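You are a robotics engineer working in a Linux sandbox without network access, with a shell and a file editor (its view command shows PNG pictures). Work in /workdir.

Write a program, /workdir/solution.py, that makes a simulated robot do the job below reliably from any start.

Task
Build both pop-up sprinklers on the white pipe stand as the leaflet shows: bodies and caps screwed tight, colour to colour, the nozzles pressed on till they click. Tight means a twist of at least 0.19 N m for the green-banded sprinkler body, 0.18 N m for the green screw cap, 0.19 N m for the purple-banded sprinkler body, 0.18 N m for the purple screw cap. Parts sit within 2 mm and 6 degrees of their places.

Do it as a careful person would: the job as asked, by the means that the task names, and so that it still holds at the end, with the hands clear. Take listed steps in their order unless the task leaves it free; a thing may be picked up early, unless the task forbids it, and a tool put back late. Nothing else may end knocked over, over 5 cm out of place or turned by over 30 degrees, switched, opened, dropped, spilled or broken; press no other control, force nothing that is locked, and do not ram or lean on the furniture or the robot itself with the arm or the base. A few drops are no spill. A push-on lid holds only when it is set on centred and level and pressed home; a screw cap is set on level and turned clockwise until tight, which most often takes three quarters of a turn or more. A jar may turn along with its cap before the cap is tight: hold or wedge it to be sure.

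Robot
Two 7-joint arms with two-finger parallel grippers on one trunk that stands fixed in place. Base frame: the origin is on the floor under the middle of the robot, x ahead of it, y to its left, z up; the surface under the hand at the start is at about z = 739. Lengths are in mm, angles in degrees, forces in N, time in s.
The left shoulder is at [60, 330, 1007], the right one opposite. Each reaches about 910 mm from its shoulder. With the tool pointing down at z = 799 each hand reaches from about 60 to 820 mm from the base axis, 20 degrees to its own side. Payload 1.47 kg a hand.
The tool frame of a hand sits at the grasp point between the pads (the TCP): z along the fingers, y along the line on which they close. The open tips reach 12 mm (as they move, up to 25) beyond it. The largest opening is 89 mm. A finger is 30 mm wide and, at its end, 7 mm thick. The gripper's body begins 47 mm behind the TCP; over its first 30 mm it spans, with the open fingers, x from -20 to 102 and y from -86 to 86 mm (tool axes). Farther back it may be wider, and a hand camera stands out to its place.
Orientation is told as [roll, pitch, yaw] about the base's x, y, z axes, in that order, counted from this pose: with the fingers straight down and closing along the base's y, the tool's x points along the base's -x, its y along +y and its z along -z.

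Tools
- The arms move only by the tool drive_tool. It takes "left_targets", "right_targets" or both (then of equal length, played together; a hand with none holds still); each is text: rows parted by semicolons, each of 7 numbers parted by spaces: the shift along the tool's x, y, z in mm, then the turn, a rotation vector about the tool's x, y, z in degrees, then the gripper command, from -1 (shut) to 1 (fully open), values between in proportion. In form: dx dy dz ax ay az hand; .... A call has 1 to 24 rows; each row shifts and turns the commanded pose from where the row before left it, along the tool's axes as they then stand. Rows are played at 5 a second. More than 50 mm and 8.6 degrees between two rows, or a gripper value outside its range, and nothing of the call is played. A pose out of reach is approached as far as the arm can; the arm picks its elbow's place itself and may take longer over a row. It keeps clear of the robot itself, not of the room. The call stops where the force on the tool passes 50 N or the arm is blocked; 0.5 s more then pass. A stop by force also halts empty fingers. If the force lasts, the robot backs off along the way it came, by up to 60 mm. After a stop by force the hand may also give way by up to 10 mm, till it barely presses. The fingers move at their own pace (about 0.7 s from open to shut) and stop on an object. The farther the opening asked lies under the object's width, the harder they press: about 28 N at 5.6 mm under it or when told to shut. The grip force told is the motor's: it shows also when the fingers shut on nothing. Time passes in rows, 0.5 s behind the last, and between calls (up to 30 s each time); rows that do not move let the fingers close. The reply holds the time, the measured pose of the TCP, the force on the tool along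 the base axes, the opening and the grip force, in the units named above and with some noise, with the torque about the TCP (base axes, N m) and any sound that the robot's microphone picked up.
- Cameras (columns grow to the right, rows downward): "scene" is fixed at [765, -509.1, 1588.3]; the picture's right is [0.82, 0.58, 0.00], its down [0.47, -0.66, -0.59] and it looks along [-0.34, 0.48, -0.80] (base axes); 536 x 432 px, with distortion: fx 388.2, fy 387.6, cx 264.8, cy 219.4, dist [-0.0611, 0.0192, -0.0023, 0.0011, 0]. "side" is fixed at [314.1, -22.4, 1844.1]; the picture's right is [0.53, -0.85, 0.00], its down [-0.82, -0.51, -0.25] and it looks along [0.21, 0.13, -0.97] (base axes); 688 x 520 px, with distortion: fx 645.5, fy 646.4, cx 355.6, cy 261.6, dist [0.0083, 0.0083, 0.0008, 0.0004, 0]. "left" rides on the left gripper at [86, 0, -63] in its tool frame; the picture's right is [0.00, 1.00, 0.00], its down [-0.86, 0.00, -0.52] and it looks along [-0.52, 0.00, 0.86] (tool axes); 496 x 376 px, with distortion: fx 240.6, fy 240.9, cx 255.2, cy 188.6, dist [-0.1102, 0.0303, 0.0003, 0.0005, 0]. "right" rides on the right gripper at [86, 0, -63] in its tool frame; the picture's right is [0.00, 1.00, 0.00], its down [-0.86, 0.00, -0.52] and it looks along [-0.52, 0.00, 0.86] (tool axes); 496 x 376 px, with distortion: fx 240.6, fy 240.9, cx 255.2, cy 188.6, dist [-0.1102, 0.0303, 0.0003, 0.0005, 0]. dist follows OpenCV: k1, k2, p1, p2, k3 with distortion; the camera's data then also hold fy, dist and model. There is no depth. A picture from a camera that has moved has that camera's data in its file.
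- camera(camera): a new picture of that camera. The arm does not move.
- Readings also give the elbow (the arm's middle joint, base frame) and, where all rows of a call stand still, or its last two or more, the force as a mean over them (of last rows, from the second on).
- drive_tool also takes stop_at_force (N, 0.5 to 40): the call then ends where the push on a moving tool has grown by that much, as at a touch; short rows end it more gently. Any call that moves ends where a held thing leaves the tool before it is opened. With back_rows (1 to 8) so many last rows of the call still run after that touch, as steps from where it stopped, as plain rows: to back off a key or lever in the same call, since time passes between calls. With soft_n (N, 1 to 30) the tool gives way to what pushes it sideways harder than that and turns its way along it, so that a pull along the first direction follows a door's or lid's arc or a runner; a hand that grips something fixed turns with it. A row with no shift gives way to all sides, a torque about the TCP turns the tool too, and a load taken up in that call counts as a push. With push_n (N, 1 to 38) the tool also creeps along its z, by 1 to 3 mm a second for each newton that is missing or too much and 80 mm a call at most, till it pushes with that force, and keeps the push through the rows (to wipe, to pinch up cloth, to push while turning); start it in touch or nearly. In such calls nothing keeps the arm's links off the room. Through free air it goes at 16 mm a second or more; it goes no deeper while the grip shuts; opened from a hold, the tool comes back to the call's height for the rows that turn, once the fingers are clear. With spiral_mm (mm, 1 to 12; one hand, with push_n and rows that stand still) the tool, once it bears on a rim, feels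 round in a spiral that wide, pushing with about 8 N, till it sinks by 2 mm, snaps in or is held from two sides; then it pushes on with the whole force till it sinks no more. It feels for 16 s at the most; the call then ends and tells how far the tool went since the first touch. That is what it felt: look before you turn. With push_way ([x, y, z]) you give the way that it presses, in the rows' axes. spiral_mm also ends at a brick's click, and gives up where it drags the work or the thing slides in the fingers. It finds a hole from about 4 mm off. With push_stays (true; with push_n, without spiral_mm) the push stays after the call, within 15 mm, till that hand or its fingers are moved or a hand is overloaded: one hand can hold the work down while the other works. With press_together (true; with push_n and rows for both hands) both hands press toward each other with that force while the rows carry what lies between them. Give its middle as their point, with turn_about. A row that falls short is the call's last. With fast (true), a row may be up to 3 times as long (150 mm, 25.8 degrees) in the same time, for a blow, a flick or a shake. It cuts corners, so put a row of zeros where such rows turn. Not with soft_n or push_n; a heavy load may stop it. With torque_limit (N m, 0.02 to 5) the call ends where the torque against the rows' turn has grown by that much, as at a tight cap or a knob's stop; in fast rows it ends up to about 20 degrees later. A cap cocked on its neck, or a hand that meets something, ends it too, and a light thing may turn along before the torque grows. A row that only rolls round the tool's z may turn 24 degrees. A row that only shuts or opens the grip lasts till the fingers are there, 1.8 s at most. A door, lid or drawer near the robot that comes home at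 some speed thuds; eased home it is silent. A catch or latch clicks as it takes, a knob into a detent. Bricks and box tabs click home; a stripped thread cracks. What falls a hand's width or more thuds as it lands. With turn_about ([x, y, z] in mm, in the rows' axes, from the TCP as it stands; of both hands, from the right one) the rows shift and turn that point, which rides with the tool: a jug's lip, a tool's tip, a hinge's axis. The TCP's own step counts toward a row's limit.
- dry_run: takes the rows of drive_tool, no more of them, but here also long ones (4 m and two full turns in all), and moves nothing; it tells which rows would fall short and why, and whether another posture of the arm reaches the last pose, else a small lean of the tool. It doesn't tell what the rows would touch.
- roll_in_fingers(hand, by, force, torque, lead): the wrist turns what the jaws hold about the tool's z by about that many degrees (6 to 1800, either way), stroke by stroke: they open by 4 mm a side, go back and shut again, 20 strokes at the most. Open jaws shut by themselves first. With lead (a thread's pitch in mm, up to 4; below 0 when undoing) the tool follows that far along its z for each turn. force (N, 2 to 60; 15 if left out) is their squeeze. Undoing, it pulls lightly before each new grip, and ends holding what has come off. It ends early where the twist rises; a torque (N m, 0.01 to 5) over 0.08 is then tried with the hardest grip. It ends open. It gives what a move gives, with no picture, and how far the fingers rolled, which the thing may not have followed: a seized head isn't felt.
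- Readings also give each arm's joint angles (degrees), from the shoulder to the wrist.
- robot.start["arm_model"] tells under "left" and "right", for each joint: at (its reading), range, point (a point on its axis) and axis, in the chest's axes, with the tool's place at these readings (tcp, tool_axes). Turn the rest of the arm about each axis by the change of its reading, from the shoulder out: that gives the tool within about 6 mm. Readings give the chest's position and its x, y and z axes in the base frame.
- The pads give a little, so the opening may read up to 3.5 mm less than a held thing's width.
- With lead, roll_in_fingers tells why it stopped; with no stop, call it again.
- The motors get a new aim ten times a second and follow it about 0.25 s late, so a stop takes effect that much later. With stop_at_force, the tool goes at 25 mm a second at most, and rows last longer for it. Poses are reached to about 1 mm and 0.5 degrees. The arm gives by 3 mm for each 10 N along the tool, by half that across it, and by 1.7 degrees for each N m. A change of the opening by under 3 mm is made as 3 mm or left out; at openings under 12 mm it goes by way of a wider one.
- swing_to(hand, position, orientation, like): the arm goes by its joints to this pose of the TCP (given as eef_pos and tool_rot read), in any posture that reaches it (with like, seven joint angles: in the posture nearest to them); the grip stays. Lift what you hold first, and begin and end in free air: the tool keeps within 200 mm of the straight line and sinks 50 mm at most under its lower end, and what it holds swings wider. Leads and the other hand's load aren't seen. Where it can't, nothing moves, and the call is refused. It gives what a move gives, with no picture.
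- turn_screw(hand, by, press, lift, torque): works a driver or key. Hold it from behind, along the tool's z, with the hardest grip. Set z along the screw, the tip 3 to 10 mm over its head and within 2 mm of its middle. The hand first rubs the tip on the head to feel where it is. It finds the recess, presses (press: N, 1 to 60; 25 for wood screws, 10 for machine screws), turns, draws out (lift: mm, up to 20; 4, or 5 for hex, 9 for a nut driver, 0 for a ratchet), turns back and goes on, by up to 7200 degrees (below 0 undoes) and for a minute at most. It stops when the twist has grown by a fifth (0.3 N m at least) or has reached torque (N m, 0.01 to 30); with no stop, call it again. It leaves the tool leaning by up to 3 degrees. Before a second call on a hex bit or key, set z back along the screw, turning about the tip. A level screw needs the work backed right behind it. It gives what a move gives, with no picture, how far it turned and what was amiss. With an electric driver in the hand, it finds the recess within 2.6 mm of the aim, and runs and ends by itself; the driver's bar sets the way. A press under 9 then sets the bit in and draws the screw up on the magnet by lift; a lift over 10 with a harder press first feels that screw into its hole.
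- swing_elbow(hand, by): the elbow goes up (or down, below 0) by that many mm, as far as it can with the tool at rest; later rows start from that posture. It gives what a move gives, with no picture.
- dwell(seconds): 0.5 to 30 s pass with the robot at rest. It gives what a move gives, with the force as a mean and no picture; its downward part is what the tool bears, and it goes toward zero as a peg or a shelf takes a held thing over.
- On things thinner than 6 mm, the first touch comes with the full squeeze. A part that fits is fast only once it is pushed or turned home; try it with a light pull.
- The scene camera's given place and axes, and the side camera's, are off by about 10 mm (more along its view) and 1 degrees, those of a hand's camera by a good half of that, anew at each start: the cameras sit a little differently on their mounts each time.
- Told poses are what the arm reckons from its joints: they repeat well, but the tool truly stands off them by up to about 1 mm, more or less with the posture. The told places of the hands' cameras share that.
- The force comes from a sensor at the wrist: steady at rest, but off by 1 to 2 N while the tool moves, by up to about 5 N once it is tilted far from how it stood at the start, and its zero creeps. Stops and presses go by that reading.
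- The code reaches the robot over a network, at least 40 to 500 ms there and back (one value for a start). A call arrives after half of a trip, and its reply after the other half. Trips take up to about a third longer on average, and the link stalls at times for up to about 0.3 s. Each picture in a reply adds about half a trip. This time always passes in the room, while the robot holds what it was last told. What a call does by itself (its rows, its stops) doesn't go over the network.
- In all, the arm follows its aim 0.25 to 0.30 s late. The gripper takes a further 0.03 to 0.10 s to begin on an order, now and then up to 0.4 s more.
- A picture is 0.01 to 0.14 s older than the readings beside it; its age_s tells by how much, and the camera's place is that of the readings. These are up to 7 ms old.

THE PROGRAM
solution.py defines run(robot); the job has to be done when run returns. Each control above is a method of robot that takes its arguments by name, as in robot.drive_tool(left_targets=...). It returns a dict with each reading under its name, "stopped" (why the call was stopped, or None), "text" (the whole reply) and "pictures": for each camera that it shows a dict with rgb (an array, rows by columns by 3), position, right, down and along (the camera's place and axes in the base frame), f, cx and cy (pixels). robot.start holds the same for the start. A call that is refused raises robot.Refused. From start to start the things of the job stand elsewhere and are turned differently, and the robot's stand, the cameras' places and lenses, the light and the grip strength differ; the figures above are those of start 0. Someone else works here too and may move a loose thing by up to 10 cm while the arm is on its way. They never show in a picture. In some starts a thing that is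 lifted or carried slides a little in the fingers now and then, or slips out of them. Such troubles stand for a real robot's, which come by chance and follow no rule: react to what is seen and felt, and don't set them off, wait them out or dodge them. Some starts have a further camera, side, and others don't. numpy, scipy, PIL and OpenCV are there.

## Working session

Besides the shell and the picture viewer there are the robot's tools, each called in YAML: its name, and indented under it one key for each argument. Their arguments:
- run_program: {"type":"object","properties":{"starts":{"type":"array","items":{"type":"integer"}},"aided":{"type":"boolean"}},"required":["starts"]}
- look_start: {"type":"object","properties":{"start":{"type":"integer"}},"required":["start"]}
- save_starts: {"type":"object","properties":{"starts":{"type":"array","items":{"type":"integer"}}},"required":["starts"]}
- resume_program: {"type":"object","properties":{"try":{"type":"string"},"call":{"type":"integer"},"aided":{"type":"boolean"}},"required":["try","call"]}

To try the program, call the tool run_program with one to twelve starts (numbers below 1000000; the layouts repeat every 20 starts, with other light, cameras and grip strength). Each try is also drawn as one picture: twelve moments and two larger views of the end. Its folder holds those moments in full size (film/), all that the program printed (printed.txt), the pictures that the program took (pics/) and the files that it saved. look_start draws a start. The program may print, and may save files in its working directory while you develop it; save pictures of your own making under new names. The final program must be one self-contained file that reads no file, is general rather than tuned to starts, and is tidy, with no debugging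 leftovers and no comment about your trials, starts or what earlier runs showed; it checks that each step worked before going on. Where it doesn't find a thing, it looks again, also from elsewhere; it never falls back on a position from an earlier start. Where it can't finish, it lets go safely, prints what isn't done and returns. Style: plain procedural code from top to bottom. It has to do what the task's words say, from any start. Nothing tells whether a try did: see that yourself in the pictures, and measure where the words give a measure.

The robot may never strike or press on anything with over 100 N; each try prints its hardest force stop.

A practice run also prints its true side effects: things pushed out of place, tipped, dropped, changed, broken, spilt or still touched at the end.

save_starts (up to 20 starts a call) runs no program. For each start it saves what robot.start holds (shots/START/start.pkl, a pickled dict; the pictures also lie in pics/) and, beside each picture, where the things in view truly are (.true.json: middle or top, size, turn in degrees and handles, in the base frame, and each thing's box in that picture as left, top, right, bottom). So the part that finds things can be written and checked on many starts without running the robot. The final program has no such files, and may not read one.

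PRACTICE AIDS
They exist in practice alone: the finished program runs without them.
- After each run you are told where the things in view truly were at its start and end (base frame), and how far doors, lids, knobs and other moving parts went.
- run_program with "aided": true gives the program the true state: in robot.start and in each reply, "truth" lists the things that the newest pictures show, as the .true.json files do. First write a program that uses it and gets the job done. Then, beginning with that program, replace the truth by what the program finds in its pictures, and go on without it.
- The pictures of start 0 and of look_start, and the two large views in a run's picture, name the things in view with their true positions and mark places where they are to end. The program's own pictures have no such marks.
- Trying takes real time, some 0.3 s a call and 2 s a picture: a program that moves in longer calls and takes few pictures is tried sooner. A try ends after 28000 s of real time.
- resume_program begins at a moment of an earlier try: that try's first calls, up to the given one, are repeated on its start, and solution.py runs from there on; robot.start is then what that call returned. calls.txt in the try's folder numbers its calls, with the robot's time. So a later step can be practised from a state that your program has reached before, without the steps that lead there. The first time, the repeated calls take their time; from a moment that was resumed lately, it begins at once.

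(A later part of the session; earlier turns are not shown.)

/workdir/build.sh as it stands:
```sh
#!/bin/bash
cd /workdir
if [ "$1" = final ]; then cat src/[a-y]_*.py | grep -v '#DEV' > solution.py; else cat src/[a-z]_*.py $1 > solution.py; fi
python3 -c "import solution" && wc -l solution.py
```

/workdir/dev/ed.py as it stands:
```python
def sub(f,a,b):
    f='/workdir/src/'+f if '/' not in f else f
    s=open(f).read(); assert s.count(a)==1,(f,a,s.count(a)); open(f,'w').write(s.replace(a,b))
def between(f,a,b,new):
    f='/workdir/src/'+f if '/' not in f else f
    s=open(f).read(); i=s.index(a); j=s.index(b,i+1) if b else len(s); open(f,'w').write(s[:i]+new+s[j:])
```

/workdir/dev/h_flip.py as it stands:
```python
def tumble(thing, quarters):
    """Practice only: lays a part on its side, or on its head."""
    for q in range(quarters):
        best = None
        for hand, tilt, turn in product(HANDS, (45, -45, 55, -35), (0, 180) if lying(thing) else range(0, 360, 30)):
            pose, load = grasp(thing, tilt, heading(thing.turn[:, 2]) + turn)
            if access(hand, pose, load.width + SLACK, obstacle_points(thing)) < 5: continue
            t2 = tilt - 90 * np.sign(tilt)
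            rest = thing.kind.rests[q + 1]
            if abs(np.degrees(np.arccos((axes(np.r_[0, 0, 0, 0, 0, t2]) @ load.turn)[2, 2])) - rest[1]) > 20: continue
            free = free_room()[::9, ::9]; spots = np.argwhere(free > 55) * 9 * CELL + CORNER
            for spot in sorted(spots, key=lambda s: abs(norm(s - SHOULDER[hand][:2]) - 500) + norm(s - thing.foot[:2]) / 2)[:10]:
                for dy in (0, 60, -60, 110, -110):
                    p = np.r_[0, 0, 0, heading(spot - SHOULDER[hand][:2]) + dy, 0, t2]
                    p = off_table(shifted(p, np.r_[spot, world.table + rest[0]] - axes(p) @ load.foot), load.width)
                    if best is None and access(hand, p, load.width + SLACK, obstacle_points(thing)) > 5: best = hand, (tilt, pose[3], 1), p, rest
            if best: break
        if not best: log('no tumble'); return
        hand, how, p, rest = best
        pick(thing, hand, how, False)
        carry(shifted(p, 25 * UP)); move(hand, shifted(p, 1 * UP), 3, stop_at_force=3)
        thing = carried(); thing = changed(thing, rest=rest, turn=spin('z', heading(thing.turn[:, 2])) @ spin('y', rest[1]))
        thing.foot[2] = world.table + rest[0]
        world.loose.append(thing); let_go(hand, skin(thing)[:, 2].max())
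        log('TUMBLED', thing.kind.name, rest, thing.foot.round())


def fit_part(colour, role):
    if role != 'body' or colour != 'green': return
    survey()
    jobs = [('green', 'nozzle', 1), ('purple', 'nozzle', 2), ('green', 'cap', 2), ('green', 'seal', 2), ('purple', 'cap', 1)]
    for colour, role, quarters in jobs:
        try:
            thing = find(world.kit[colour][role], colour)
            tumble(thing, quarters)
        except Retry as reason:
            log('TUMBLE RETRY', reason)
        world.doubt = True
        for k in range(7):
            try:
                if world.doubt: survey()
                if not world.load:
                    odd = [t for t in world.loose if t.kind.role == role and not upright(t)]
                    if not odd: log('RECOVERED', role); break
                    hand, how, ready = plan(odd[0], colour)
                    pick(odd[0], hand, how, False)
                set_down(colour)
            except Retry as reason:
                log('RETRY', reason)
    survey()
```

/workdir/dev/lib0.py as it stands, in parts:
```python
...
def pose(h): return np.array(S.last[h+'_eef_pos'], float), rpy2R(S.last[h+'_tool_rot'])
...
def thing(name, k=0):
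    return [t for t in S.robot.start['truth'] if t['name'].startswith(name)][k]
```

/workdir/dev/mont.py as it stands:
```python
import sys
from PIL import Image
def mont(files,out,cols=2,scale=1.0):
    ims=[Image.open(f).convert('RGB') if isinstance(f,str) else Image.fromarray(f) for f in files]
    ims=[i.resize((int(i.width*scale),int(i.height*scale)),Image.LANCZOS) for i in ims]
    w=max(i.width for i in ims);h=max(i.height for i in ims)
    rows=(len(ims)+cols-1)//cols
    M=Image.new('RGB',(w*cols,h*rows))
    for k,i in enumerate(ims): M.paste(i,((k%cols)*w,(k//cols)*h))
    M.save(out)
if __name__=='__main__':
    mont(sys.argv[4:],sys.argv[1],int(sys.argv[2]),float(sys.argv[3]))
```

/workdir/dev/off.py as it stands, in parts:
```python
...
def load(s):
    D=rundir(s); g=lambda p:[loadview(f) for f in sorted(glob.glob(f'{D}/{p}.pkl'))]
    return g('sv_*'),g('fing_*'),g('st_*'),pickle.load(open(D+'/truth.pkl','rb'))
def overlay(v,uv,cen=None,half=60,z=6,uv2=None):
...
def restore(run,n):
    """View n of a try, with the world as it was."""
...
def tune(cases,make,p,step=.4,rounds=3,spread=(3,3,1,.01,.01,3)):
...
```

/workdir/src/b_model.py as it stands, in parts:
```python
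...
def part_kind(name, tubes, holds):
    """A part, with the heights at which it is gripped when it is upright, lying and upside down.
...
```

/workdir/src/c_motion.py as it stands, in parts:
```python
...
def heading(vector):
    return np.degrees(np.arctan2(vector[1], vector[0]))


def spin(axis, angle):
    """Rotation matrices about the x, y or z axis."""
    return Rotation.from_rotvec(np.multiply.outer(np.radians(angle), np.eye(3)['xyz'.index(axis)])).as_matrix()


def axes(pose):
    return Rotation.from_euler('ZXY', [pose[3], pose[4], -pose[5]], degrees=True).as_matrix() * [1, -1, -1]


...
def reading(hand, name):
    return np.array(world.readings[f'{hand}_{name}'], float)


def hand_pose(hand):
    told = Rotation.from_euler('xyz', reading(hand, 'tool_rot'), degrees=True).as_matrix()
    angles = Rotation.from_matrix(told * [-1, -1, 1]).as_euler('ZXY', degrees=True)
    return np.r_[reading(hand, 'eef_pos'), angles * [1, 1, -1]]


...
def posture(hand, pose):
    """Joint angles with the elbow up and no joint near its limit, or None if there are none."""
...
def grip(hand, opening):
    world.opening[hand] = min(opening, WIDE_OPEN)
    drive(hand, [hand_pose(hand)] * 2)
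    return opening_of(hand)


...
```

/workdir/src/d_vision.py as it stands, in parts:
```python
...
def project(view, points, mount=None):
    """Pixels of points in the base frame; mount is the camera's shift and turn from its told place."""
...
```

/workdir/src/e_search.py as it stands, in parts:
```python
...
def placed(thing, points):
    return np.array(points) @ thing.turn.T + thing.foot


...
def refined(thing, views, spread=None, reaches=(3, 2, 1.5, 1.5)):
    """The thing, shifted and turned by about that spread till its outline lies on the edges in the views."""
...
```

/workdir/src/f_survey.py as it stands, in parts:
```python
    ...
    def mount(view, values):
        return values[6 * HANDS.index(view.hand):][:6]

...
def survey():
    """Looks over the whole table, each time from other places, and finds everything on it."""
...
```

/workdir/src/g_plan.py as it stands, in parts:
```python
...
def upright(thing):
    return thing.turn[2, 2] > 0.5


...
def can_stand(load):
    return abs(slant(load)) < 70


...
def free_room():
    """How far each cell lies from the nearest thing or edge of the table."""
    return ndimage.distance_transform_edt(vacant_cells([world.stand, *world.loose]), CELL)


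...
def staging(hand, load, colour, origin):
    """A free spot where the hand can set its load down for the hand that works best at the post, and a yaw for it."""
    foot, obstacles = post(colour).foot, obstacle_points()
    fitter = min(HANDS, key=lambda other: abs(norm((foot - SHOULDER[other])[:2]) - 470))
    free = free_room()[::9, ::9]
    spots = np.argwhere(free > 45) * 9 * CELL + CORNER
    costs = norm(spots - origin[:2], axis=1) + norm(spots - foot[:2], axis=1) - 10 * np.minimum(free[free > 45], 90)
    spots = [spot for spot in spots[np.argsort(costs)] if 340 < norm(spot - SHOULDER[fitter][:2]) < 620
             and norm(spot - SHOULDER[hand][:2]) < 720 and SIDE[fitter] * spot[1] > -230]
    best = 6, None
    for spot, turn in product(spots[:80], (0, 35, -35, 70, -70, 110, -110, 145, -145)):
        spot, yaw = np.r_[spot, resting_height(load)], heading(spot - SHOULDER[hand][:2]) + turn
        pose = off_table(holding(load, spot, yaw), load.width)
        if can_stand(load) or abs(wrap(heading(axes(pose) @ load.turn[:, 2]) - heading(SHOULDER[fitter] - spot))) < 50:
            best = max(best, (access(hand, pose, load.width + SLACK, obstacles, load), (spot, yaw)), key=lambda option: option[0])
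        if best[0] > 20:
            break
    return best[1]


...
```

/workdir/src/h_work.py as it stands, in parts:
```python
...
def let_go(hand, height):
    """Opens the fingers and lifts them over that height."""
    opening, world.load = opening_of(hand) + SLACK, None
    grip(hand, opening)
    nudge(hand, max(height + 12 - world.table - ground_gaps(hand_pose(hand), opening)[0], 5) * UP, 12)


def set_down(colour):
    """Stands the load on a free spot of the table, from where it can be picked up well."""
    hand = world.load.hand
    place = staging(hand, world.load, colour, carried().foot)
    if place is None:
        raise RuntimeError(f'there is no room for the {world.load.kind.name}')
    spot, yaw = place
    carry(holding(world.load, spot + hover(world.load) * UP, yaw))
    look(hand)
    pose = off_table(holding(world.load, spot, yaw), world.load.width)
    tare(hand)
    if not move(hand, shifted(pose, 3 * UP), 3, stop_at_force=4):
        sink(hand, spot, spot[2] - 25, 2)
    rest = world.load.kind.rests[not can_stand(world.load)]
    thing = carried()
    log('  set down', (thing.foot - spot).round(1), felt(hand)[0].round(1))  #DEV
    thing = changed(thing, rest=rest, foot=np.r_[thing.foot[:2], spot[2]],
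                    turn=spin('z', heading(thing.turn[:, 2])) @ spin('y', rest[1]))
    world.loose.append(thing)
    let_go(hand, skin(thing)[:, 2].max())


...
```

```bash
cd /workdir && cat > /tmp/e.py <<'EOF'
exec(open('/workdir/dev/ed.py').read())
between('g_plan.py',"    free = free_room()[::9, ::9]","    spots = [spot for","""    free, inland = free_room()[::9, ::9], ndimage.distance_transform_edt(world.top, CELL)[::9, ::9]
    spots = np.argwhere(free > 45) * 9 * CELL + CORNER
    safety = 10 * np.minimum(free, 90) + 4 * np.minimum(inland, 120 if can_stand(load) else 250)
    costs = norm(spots - origin[:2], axis=1) + norm(spots - foot[:2], axis=1) - safety[free > 45]
""")
sub('h_work.py',"""    world.loose.append(thing)
    let_go(""","""    world.loose.append(thing)
    grip(hand, world.load.width + 3.5)
    let_go(""")
s=open('/workdir/dev/h_flip.py').read()
s=s.replace("[('green', 'nozzle', 1), ('purple', 'nozzle', 2), ('green', 'cap', 2), ('green', 'seal', 2), ('purple', 'cap', 1)]","[('purple', 'nozzle', 2), ('green', 'cap', 2), ('green', 'filter', 2), ('green', 'nozzle', 1), ('green', 'spring', 1)]")
s=s.replace("np.degrees(np.arccos((axes(np.r_[0, 0, 0, 0, 0, t2]) @ load.turn)[2, 2]))","np.degrees(np.arccos(0.9999 * (axes(np.r_[0, 0, 0, 0, 0, t2]) @ load.turn)[2, 2]))")
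s=s.replace("(45, -45, 55, -35)","(62, 55, 45, -45)").replace("+ norm(s - thing.foot[:2]) / 2)","+ norm(s - thing.foot[:2]) / 2 + 2 * abs(s[0] - 520))")
s=s.replace("world.loose.append(thing); let_go","world.loose.append(thing); grip(hand, world.load.width + 3.5); let_go")
s=s.replace("if not odd: log","if not odd and k: survey(); odd = [t for t in world.loose if t.kind.role == role and not upright(t)]\n                    if not odd: log")
open('/workdir/dev/h_flip.py','w').write(s)
EOF
python3 /tmp/e.py; ./build.sh dev/h_flip.py; cat > dev/fl.sh <<'EOF'
for d in /workdir/runs/$1; do echo == $d; grep 'TUMBLE\|PLAN\|RETRY\|RECOV\|no tumble\|MISSING\|UNWIND\|HIGH\|FELL\|set down\|leant\|TRUTH \(red\|yel\|green scr\|purple scr\|wiper\|nozz\|short riser sp\)' $d/log.txt | sed 's/\([0-9]\)\.[0-9]\{4,\}/\1/g; s/spray //; s/screw //; s/\.0\b//g; s/MISSING.*/MISSING/; s/^\[[0-9]* p/[/; s/  */ /g' | cut -c1-90; done
EOF
```

```text
1807 solution.py
```

run_program:
  starts: [48,49,74]
  aided: true

```text
start 48: the program ran to its end; ended at 2382 s after 1251 calls; force stops 0; side effects: none; picture: runs/024_start48/film.png
truly, at the start (base frame, mm): white pipe stand middle [458.0, 99.0, 762.0], turned -90.0 degrees; short riser stem middle [642.0, 138.0, 785.0], turned 82.0 degrees; short riser spring middle [400.0, 344.0, 766.0], turned -143.0 degrees; wiper seal middle [278.0, 324.0, 743.0], turned 5.0 degrees; nozzle filter middle [333.0, 196.0, 747.0], turned -118.0 degrees; tall riser stem middle [278.0, 104.0, 803.0], turned -175.0 degrees; tall riser spring middle [379.0, -273.0, 795.0], turned -95.0 degrees; wiper seal middle [509.0, -137.0, 743.0], turned -145.0 degrees; nozzle filter middle [282.0, -376.0, 747.0], turned -114.0 degrees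; green-banded sprinkler body middle [478.0, 477.0, 755.0], turned 172.0 degrees; green screw cap middle [463.0, 395.0, 745.0], turned 130.0 degrees; yellow spray nozzle middle [277.0, 151.0, 744.0], turned -170.0 degrees; purple-banded sprinkler body middle [560.0, -325.0, 755.0], turned -83.0 degrees; purple screw cap middle [424.0, -87.0, 745.0], turned -111.0 degrees; red spray nozzle middle [324.0, 91.0, 744.0], turned -26.0 degrees; wooden parts holder middle [381.0, -243.0, 755.0], turned -95.0 degrees
truly, at the end (base frame, mm): 
Both sprinklers are built.

start 49: the program ran to its end; ended at 2301 s after 1222 calls; force stops 0; side effects: none; picture: runs/024_start49/film.png
truly, at the start (base frame, mm): white pipe stand middle [553.0, 222.0, 759.0], turned -81.0 degrees; short riser stem middle [411.0, 402.0, 782.0], turned -17.0 degrees; short riser spring middle [282.0, 417.0, 763.0], turned 149.0 degrees; wiper seal middle [494.0, 420.0, 740.0], turned -147.0 degrees; nozzle filter middle [318.0, 258.0, 744.0], turned 71.0 degrees; tall riser stem middle [611.0, 30.0, 800.0], turned -178.0 degrees; tall riser spring middle [482.0, -223.0, 792.0], turned -70.0 degrees; wiper seal middle [655.0, -32.0, 740.0], turned -170.0 degrees; nozzle filter middle [640.0, -62.0, 744.0], turned -178.0 degrees; green-banded sprinkler body middle [513.0, 554.0, 751.0], turned 49.0 degrees; green screw cap middle [391.0, 255.0, 742.0], turned 33.0 degrees; yellow spray nozzle middle [420.0, 497.0, 741.0], turned 30.0 degrees; purple-banded sprinkler body middle [649.0, -150.0, 751.0], turned 79.0 degrees; purple screw cap middle [761.0, -18.0, 742.0], turned 112.0 degrees; red spray nozzle middle [704.0, 161.0, 741.0], turned 5.0 degrees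; wooden parts holder middle [472.0, -194.0, 752.0], turned -70.0 degrees
truly, at the end (base frame, mm): white pipe stand middle [553.0, 222.0, 759.0], turned -81.0 degrees; short riser stem middle [411.0, 402.0, 782.0], turned -17.0 degrees; short riser spring middle [525.0, 699.0, 763.0], turned -125.0 degrees; wiper seal middle [494.0, 420.0, 740.0], turned -147.0 degrees; nozzle filter middle [470.0, -30.0, 744.0], turned 163.0 degrees; tall riser stem middle [611.0, 30.0, 800.0], turned -178.0 degrees; tall riser spring middle [482.0, -223.0, 792.0], turned -70.0 degrees; wiper seal middle [655.0, -32.0, 740.0], turned -170.0 degrees; nozzle filter middle [640.0, -62.0, 744.0], turned -178.0 degrees; green-banded sprinkler body middle [513.0, 554.0, 751.0], turned 49.0 degrees; green screw cap middle [417.0, 213.0, 742.0], turned 35.0 degrees; yellow spray nozzle middle [420.0, 497.0, 741.0], turned 30.0 degrees; purple-banded sprinkler body middle [649.0, -150.0, 751.0], turned 79.0 degrees; purple screw cap middle [761.0, -18.0, 742.0], turned 112.0 degrees; red spray nozzle middle [548.0, -23.0, 743.0], turned 20.0 degrees; wooden parts holder middle [343.0, 537.0, 752.0], turned -78.0 degrees
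Both sprinklers are built.

start 74: the program ran to its end; ended at 2146 s after 1071 calls; force stops 0; side effects: none; picture: runs/024_start74/film.png
truly, at the start (base frame, mm): white pipe stand middle [574.0, 239.0, 776.0], turned -83.0 degrees; short riser stem middle [711.0, 277.0, 799.0], turned 54.0 degrees; short riser spring middle [514.0, 578.0, 779.0], turned -98.0 degrees; wiper seal middle [408.0, 229.0, 756.0], turned 52.0 degrees; nozzle filter middle [563.0, 437.0, 760.0], turned -47.0 degrees; tall riser stem middle [608.0, -171.0, 816.0], turned 13.0 degrees; tall riser spring middle [489.0, -168.0, 809.0], turned -68.0 degrees; wiper seal middle [452.0, -270.0, 756.0], turned -97.0 degrees; nozzle filter middle [382.0, 84.0, 760.0], turned -33.0 degrees; green-banded sprinkler body middle [544.0, 497.0, 768.0], turned 177.0 degrees; green screw cap middle [758.0, 153.0, 758.0], turned 24.0 degrees; yellow spray nozzle middle [412.0, 397.0, 758.0], turned -139.0 degrees; purple-banded sprinkler body middle [780.0, -144.0, 768.0], turned 44.0 degrees; purple screw cap middle [616.0, 42.0, 758.0], turned 61.0 degrees; red spray nozzle middle [769.0, 70.0, 758.0], turned 9.0 degrees; wooden parts holder middle [478.0, -140.0, 768.0], turned -68.0 degrees
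truly, at the end (base frame, mm): white pipe stand middle [574.0, 239.0, 776.0], turned -83.0 degrees; short riser stem middle [711.0, 277.0, 799.0], turned 54.0 degrees; short riser spring middle [472.0, 780.0, 779.0], turned 100.0 degrees; wiper seal middle [408.0, 229.0, 756.0], turned 52.0 degrees; nozzle filter middle [443.0, 671.0, 760.0], turned 166.0 degrees; tall riser stem middle [608.0, -171.0, 816.0], turned 13.0 degrees; tall riser spring middle [489.0, -168.0, 809.0], turned -68.0 degrees; wiper seal middle [452.0, -270.0, 756.0], turned -97.0 degrees; nozzle filter middle [382.0, 84.0, 760.0], turned -33.0 degrees; green-banded sprinkler body middle [544.0, 497.0, 768.0], turned 177.0 degrees; green screw cap middle [598.0, 614.0, 772.0], turned 118.0 degrees; yellow spray nozzle middle [521.0, 679.0, 760.0], turned -5.0 degrees; purple-banded sprinkler body middle [780.0, -144.0, 768.0], turned 44.0 degrees; purple screw cap middle [616.0, 42.0, 758.0], turned 61.0 degrees; red spray nozzle middle [505.0, 15.0, 758.0], turned 35.0 degrees; wooden parts holder middle [430.0, 516.0, 768.0], turned -86.0 degrees
Both sprinklers are built.
```

```bash
cd /workdir && bash dev/fl.sh '024*' | head -150
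```

```text
== /workdir/runs/024_start48
[20] TUMBLED red nozzle (10.45, 90) [525. 132. 746.]
[20] no tumble
[20] UNWIND [-136.8 2.5 116.9 113.5 1. 36.8 -6.2]
[21] TRUTH red nozzle [525, 140, 746] -3 90 [734, 758]
[32] PLAN red nozzle [517. 140. 746.] 360 ('left', (0, 174, 1), False)
[34] RETRY the red nozzle lies otherwise than it seemed
[34] PLAN red nozzle [525. 148. 746.] 355 ('left', (0, -93, 1), False)
[39] set down [ 0.5 0.1 -0.1] [-0.7 1.9 6. ]
[39] PLAN red nozzle [553. 78. 746.] 355 ('left', (0, 297, 1), False)
[40] TRUTH red nozzle [548, 84, 746] -152 90 [734, 758]
[44] set down [0. 0.1 0.3] [-2. 0.2 6.6]
[44] PLAN red nozzle [552. 78. 746.] 353 ('left', (0, 333, 1), False)
[45] TRUTH red nozzle [544, 81, 746] -117 90 [734, 758]
[49] set down [-0.3 0.4 -0.1] [-2.2 1.9 4.8]
[49] PLAN red nozzle [552. 78. 746.] 353 ('left', (0, 332, 1), False)
[54] set down [ 0.2 -0.4 -0.3] [-0.5 0.3 2.1]
[54] PLAN red nozzle [552. 78. 746.] 353 ('left', (0, 332, 1), False)
[59] set down [ 0.1 0.3 -0.1] [-1.8 1. 4.5]
[59] PLAN red nozzle [552. 78. 746.] 353 ('left', (0, 332.9, 1), False)
[61] RETRY the red nozzle lies otherwise than it seemed
[65] TUMBLED green cap (22.75, 90) [525. 321. 759.]
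[65] no tumble
[66] TRUTH green cap [533, 320, 758] 89 90 [730, 786]
[77] PLAN green cap [524. 320. 758.] 210 ('left', (-35, -0, 1), False)
[82] set down [-0.4 0.1 0.1] [-0.5 0.4 3.4]
[83] TRUTH green cap [525, 319, 745] -56 0 [736, 754]
[94] RECOVERED cap
[96] FELL SHORT right [318. 204. 916. -29. 0. 62.] [318. 204. 916. -29. 0. 30.] [ 75.9 31.
[96] UNWIND [ 75.9 31.6 -1.6 84.8 -29.2 73.5 114.7]
[96] FELL SHORT right [318. 204. 916. -29. 0. 62.] [319. 204. 916. -29. 0. 30.] [ 78.9 31.
[96] TUMBLE RETRY the right arm did not get there
[108] RECOVERED filter
[112] TUMBLED yellow nozzle (10.45, 90) [525. 564. 746.]
[113] TRUTH yellow nozzle [528, 567, 746] -76 91 [732, 761]
[124] PLAN yellow nozzle [536. 571. 746.] 352 ('left', (0, 17, 1), False)
[129] set down [ 0. -0.2 -0.1] [-0.5 -0.3 2.3]
[129] PLAN red nozzle [537. 85. 746.] 354 ('left', (0, -22, 1), False)
[130] TRUTH yellow nozzle [599, 533, 746] -69 90 [732, 761]
[134] set down [0.1 0.3 0.2] [-1.7 0.6 4.6]
[134] PLAN yellow nozzle [606. 537. 746.] 354 ('left', (0, 21, 1), False)
[139] set down [ 0.2 -0.2 -0.1] [-2.1 -0.9 5.8]
[139] PLAN red nozzle [552. 78. 746.] 355 ('left', (0, 298, 1), False)
[144] set down [ 0.1 0.1 -0.2] [-1.7 0.9 4.5]
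[144] PLAN yellow nozzle [606. 537. 746.] 354 ('left', (0, 20, 1), False)
[149] set down [0.3 0.5 0.2] [ 0.5 -0.7 3.4]
[149] PLAN red nozzle [552. 78. 746.] 353 ('left', (0, 333, 1), False)
[154] set down [-0.1 -0.1 -0.2] [-0.7 0.2 2.3]
[154] PLAN yellow nozzle [606. 537. 746.] 354 ('left', (0, 21, 1), False)
[159] set down [-0.3 -0.6 0.3] [-0.6 -0.2 2.4]
[163] HIGH CARRY 27
[163] UNWIND [ 148. -63.8 -134.2 60.7 -34.5 97.2 17. ]
[163] TUMBLED short spring (11.2, 90) [551. 403. 747.]
[164] TRUTH short riser spring [580, 404, 747] -80 90 [731, 762]
[175] PLAN short spring [609. 409. 746.] 106 ('left', (45, 9, 1), True)
[177] UNWIND [-145. -32.5 131.8 151.5 -22.2 -43.7 34.7]
[177] FELL SHORT left [ 450. 605. 1090. 35. 0. 0.] [ 456. 591. 1076. 33. 0. 1.] [ -39.1 35
[180] set down [-0. -0.3 -2.3] [-0.6 0. 4.4]
[192] RECOVERED spring
== /workdir/runs/024_start49
[20] TUMBLE RETRY the red nozzle has left the fingers
[21] TRUTH red nozzle [568, -53, 743] 175 91 [729, 758]
[32] RECOVERED nozzle
[36] TUMBLED green cap (22.75, 90) [525. 24. 756.]
[36] no tumble
[37] TRUTH green cap [521, 16, 756] 177 90 [727, 785]
[40] UNWIND [-138. 66.2 137.3 144. -49.2 64.6 20.5]
[48] PLAN green cap [522. 26. 756.] 217 ('left', (-35, -93, 1), False)
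[53] set down [-0.4 0.1 -2.1] [-0.6 0.5 2.7]
[54] TRUTH green cap [417, 213, 742] 35 0 [733, 751]
[65] RECOVERED cap
[69] TUMBLED filter (3, 82) [525. 25. 737.]
[69] no tumble
[70] TRUTH nozzle filter [526, 10, 738] 171 82 [727, 749]
[81] PLAN filter [526. -1. 737.] 98 ('left', (45, 265, 1), True)
[83] RETRY the filter lies otherwise than it seemed
[83] PLAN filter [526. 21. 737.] 97 ('right', (45, 85, 1), True)
[88] set down [-0. 0.3 0.5] [-0.3 -0.4 2.6]
[89] TRUTH nozzle filter [470, -30, 744] 163 0 [733, 755]
[100] RECOVERED filter
[103] TUMBLE RETRY the left arm met something on its way to the yellow nozzle
[115] PLAN red nozzle [559. -53. 743.] 358 ('right', (0, -3, 1), False)
[117] RETRY the red nozzle lies otherwise than it seemed
[117] PLAN red nozzle [567. -65. 744.] 360 ('left', (0, 268, 1), False)
[119] RETRY the red nozzle lies otherwise than it seemed
[119] PLAN red nozzle [574. -54. 744.] 274 ('right', (55, 356, 1), False)
[121] RETRY the red nozzle lies otherwise than it seemed
[121] PLAN red nozzle [568. -45. 744.] 361 ('right', (0, -93, 1), False)
[126] set down [ 0.6 0.2 -0.3] [-0.5 -0.1 2.4]
[126] PLAN red nozzle [553. -30. 743.] 275 ('right', (55, 356, 1), False)
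[127] TRUTH red nozzle [544, -29, 743] 84 92 [729, 758]
[131] set down [-0.2 0.2 2.4] [1.3 0.2 2.4]
[131] FELL SHORT right [537. -19. 913. 141. -0. -0.] [534. -22. 914. 141. -1. -5.] [ 44. 6
[132] TRUTH red nozzle [551, -31, 741] 176 180 [733, 750]
[143] PLAN red nozzle [551. -31. 750.] 551 ('right', (55, 390, 1), False)
[147] RETRY the red nozzle has left the fingers
[148] TRUTH red nozzle [550, -17, 741] 67 180 [733, 750]
[159] PLAN red nozzle [550. -17. 750.] 551 ('right', (55, 398, 1), False)
[164] set down [ 0.1 -0.1 3.7] [-0.7 -0.5 2.6]
[165] TRUTH red nozzle [548, -23, 743] 20 90 [729, 758]
[168] TUMBLED short spring (11.2, 90) [525. 672. 744.]
[169] TRUTH short riser spring [524, 700, 744] -173 90 [728, 759]
[173] UNWIND [-151.1 22. 140.6 114.3 -19.4 96.9 158.3]
[180] PLAN short spring [520. 730. 744.] 113 ('left', (45, 97, 1), True)
[185] set down [ 0.1 0.1 -0.4] [-0.4 -0.1 2.4]
[186] TRUTH short riser spring [525, 699, 763] -125 180 [733, 792]
[197] RECOVERED spring
== /workdir/runs/024_start74
[20] TUMBLED red nozzle (10.45, 90) [524. 24. 759.]
[21] TRUTH red nozzle [505, 15, 758] 35 0 [749, 766]
[22] TUMBLE RETRY the red nozzle is not where it was
[34] RECOVERED nozzle
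[38] TUMBLED green cap (22.75, 90) [526. 673. 772.]
[38] no tumble
[39] TRUTH green cap [528, 682, 772] 7 90 [747, 798]
[50] PLAN green cap [528. 673. 772.] 453 ('left', (-8, 275, 0.45), False)
[55] set down [-0.3 -0.2 -0.1] [-0.9 -0.3 3.3]
[55] PLAN green cap [606. 618. 772.] 356 ('left', (0, 27, 1), False)
[56] TRUTH green cap [599, 612, 772] 118 90 [743, 800]
[60] set down [-0.4 -0. -0.2] [-1.9 -1.1 6. ]
[60] PLAN green cap [606. 618. 772.] 356 ('left', (0, 28, 1), False)
[65] set down [0.2 0.4 0.3] [-0.4 -0.7 2. ]
[65] PLAN green cap [606. 618. 772.] 356 ('left', (0, 28, 1), False)
[66] TRUTH green cap [603, 605, 772] 118 90 [740, 805]
[70] set down [0.8 0.3 0.3] [-1.5 -1.1 3.7]
[70] PLAN green cap [607. 618. 772.] 356 ('left', (0, 27, 1), False)
[75] set down [ 0.1 -0.7 0.1] [ 1.5 -0.3 2. ]
[75] PLAN green cap [606. 617. 772.] 356 ('left', (0, 28, 1), False)
[80] set down [-0.1 0.2 -0.2] [-0.2 0.8 3.4]
[80] PLAN green cap [606. 618. 772.] 356 ('left', (0, 28, 1), False)
[85] set down [ 0.1 0.5 -0.2] [-1.3 -0.5 4. ]
[89] TUMBLED filter (3, 82) [471. 646. 753.]
[89] no tumble
[90] TRUTH nozzle filter [456, 658, 755] 67 82 [744, 765]
[94] UNWIND [-151.5 21.9 140.7 114.5 -19.2 96.6 158.2]
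[101] PLAN filter [465. 653. 753.] 95 ('left', (45, 329, 1), True)
[106] set down [-0.2 0.1 0.5] [-1.3 -0.1 4.5]
[107] TRUTH nozzle filter [443, 671, 760] 166 0 [749, 771]
[118] RECOVERED filter
[122] TUMBLED yellow nozzle (10.45, 90) [525. 672. 759.]
[123] TRUTH yellow nozzle [521, 679, 760] -5 90 [746, 774]
[134] RECOVERED nozzle
[138] TUMBLED short spring (11.2, 90) [526. 753. 760.]
[139] TRUTH short riser spring [498, 767, 760] -119 90 [746, 774]
[150] PLAN short spring [524. 753. 760.] 115 ('left', (45, 330, 1), True)
[155] set down [0.3 0. 0.9] [0.2 0.1 3.5]
[156] TRUTH short riser spring [472, 780, 779] 100 0 [749, 809]
[167] RECOVERED spring
```

```bash
cd /workdir && grep -B3 'met something' runs/024_start49/log.txt | cut -c1-220; cat > dev/t39.py <<'EOF'
exec(open('/workdir/dev/off.py').read())
ims=[]
for run,ns in (('024_start49',(116,117,118,119,120,121,122,123,124,129)),('024_start48',(33,34,37,125,126,127))):
  for n in ns:
    v=restore(run,n); T=[t for t in v.truth if 'spray' in t['name'] and t['tilt']>45]
    t=min(T,key=lambda t:norm(np.cross(t['centre']-v.pose[:3],axes(v.pose)[:,2])))
    k=world.kit['purple']['nozzle']; turn=spin('z',t['yaw']-90)@spin('y',90)
    th=SimpleNamespace(kind=k,rest=k.rests[1],turn=turn,foot=t['centre']-8.5*turn[:,2])
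    ims.append(overlay(v,project(v,placed(th,[[0,0,z] for z in (22,23,24,25,26)])),project(v,np.array(t['centre'])),half=32 if v.pose[2]<850 else 16,z=3 if v.pose[2]<850 else 6))
mont(ims,'v/a.png',8,1)
EOF
OMP_NUM_THREADS=1 python3 dev/t39.py
```

```text
[1090 p102]    close yellow nozzle [421. 497. 741.] 0 score 0.92 0.76 1.74 err 0.7 
[1099 p103]   low [-0.07 -0.11 -0.05] z -0.22 0.67 0.52 1.0
[1101 p103]   >> stopped in row 6 (left hand): the force on the tool changed by as much as was asked; the commanded pose now lies on the row's line, as far along as the tool got [] {'stop_at_force': 5} 35.5
[1102 p103] TUMBLE RETRY the left arm met something on its way to the yellow nozzle
```

View /workdir/v/a.png

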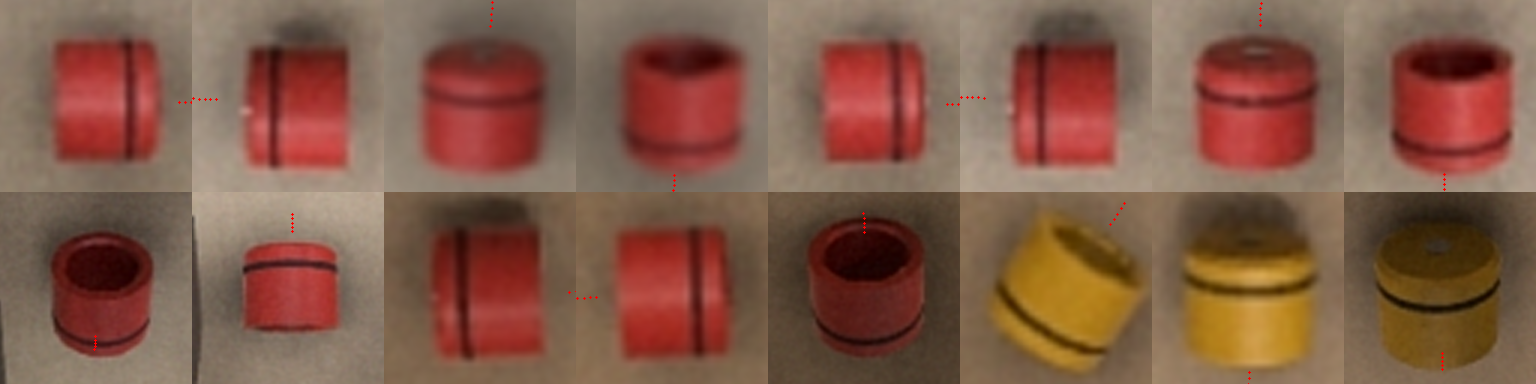

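```bash
cd /workdir && cat > dev/t40.py <<'EOF'
exec(open('/workdir/dev/off.py').read())
cases=[]
for run,ns in (('024_start49',((117,-90),(119,-90),(121,-90),(123,-90),(128,-90),(102,0),(145,0),(18,0))),('024_start48',((34,90),(36,90),(126,90),(18,0),(110,0))),('024_start74',((18,0),(120,0)))):
  for n,dy in ns:
    V=[restore(run,k) for k in (n-1,n)]; T=[t for v in V for t in v.truth if 'spray' in t['name']]
    t=min(T,key=lambda t:norm(np.cross(t['centre']-V[1].pose[:3],axes(V[1].pose)[:,2])))
    k=world.kit['green' if 'yel' in t['name'] else 'purple']['nozzle']; rest=k.rests[round(t['tilt']/90)]
    turn=spin('z',t['yaw']+dy)@spin('y',rest[1]); foot=np.array(t['centre'])-turn[:,2]*8.5; foot[2]=world.table+rest[0]
    for v in V:
        m=world.mount[v.hand]; v.place=v.place+v.turn@m[:3]; v.turn=v.turn@cv2.Rodrigues(np.radians(m[3:]))[0]
    cases.append((SimpleNamespace(kind=k,rest=rest,turn=turn,foot=foot),V))
world.mount=dict.fromkeys(HANDS,np.zeros(6))
mk=lambda p,t=0:part_kind('nozzle',[(p[0],p[1],p[2],p[3],'red'),(p[0],0,p[3],p[4],'red'),(p[0],0,p[4],p[5],'red'),(p[6],2.25,p[7]-.1,p[7],'red')],())
def table(k):
    out=[]
    for t,V in cases:
        c=placed(t,8.5*UP); tab=t.foot[2]-t.rest[0]; y=heading(t.turn[:,2]); S=[]
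        for rest,dy in [(k.rests[0],0),(k.rests[2],0)]+[(k.rests[1],d) for d in (0,90,180,270)]:
            turn=spin('z',y+dy)@spin('y',rest[1]); foot=c-8.5*turn[:,2]; foot[2]=tab+rest[0]
            S.append((rest[1]==t.rest[1] and dy==0,refined(SimpleNamespace(kind=k,rest=rest,turn=turn,foot=foot),V,None,(6,4,3,2,1.5)).support))
        out.append(f"{t.rest[1]}:{max(S)[1]:.2f}/{max(s for ok,s in S if not ok):.2f}")
    print(*out)
table(cases[0][0].kind); p=[10.45,7.3,0,11.7,13.2,15.6,9.5,17]; table(mk(p))
tune(cases,mk,p,step=.3)
EOF
OMP_NUM_THREADS=1 python3 dev/t40.py
```

```text
90:0.82/0.69 90:0.76/0.75 90:0.85/0.87 90:0.84/0.71 90:0.83/0.76 0:0.76/0.54 180:0.92/0.62 0:0.84/0.64 90:0.76/0.78 90:0.83/0.78 90:0.79/0.76 0:0.87/0.65 0:0.74/0.57 0:0.89/0.67 0:0.74/0.55
90:0.86/0.58 90:0.78/0.65 90:0.91/0.59 90:0.86/0.62 90:0.87/0.68 0:0.73/0.48 180:0.92/0.65 0:0.74/0.72 90:0.82/0.53 90:0.86/0.64 90:0.85/0.61 0:0.76/0.66 0:0.66/0.51 0:0.84/0.72 0:0.73/0.55
[10.15  7.9   0.   11.4  13.5  16.5   9.8  16.1 ] 0.708
[10.15  7.9   0.15 11.4  13.5  16.35  9.35 15.65] 0.721
[10.05  7.8   0.15 11.4  13.4  16.45  9.05 15.35] 0.727
```

```bash
cd /workdir && sed -i '$d' dev/t40.py && sed -i '$d' dev/t40.py && cat >> dev/t40.py <<'EOF'
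for p in ([10.2,7.8,0,11.4,13.4,15.8,9.3,17],[10.2,7.6,0,11.4,13.4,16.3,9.5,17],[10.3,7.6,0,11.5,13.3,16,9.5,17]): table(mk(p))
table(part_kind('nozzle',[(10.2,7.7,0,11.4,'red'),(10.2,0,13.4,15.8,'red'),(10.2,0,11.4,13.4,False),(9.4,2.25,16.9,17,'red')],()))
EOF
OMP_NUM_THREADS=1 python3 dev/t40.py; grep -h 'gripped .* 20.9' runs/02[12]*/log.txt | awk '{print $4}' | sort | uniq -c | tr '\n' ' '
```

```text
90:0.91/0.60 90:0.81/0.60 90:0.92/0.61 90:0.91/0.67 90:0.89/0.67 0:0.77/0.55 180:0.89/0.63 0:0.76/0.66 90:0.84/0.57 90:0.88/0.63 90:0.87/0.62 0:0.78/0.64 0:0.73/0.51 0:0.85/0.76 0:0.78/0.59
90:0.94/0.66 90:0.81/0.59 90:0.96/0.63 90:0.91/0.64 90:0.91/0.68 0:0.78/0.53 180:0.88/0.62 0:0.78/0.65 90:0.90/0.66 90:0.88/0.65 90:0.87/0.63 0:0.79/0.63 0:0.75/0.49 0:0.85/0.76 0:0.77/0.59
90:0.92/0.63 90:0.80/0.61 90:0.94/0.62 90:0.90/0.66 90:0.91/0.69 0:0.75/0.50 180:0.91/0.63 0:0.76/0.67 90:0.85/0.60 90:0.88/0.63 90:0.88/0.63 0:0.78/0.65 0:0.71/0.50 0:0.85/0.75 0:0.75/0.58
90:0.90/0.66 90:0.80/0.66 90:0.91/0.70 90:0.88/0.66 90:0.89/0.70 0:0.77/0.47 180:0.92/0.62 0:0.78/0.64 90:0.83/0.63 90:0.85/0.67 90:0.86/0.68 0:0.82/0.63 0:0.74/0.54 0:0.87/0.72 0:0.79/0.59
      1 20.3       3 20.4       2 20.6       6 20.8       9 20.9 
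```

```bash
cd /workdir && cat > dev/t41.py <<'EOF'
exec(open('/workdir/dev/off.py').read())
R=[]
for f in sorted(glob.glob('/workdir/runs/02[1-4]*/v*.pkl')):
    d=pickle.load(open(f,'rb')); world.readings=d['last']; h=d['hand']; p=hand_pose(h); J=reading(h,'joint angles'); Jp=posture(h,p)
    W=lambda J:(p[:3]-(axes(p)*[-1,-1,1])@spin('z',SIDE[h]*J[6])@WRIST)*[1,SIDE[h],1]
    R.append(np.r_[W(J),W(Jp) if Jp is not None else [999]*3,(p[:3]-247*axes(p)[:,2])*[1,SIDE[h],1],p[5]])
R=np.array(R)
for lo in range(-300,400,100):
    r=R[(R[:,1]>=lo)&(R[:,1]<lo+100)]
    if len(r): print(lo,len(r),r[r[:,0].argmin()].round())
for tilt in (30,62):
    p=np.array([318,204,916,-29,0,tilt]); h='right'; print(W(posture(h,p)),W([0]*6+[114.7]))
EOF
OMP_NUM_THREADS=1 python3 dev/t41.py
```

```text
-300 7 [ 171. -203. 1276.  167. -203. 1272.  181. -278. 1267.   43.]
-200 35 [ 273. -190.  965.  271. -189.  963.  264. -254.  925.   55.]
-100 173 [ 124.  -97.  962.  122.  -95.  961.   95. -146.  911.   55.]
0 408 [279.  87. 967. 194. 102. 847. 232.  79. 908.  55.]
100 813 [ 205.  169. 1163.  220.  199. 1163.  278.  151. 1163.   -0.]
200 794 [ 178.  218. 1241.  189.  263. 1248.  243.  219. 1281.   31.]
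300 329 [ 198.  346. 1223.  198.  338. 1223.  273.  342. 1223.   -0.]
[ 200.08 -190.12 1145.32] [ 200.65 -190.1  1145.61]
[ 116.12 -245.8  1071.51] [ 106.98 -242.03 1059.91]
```

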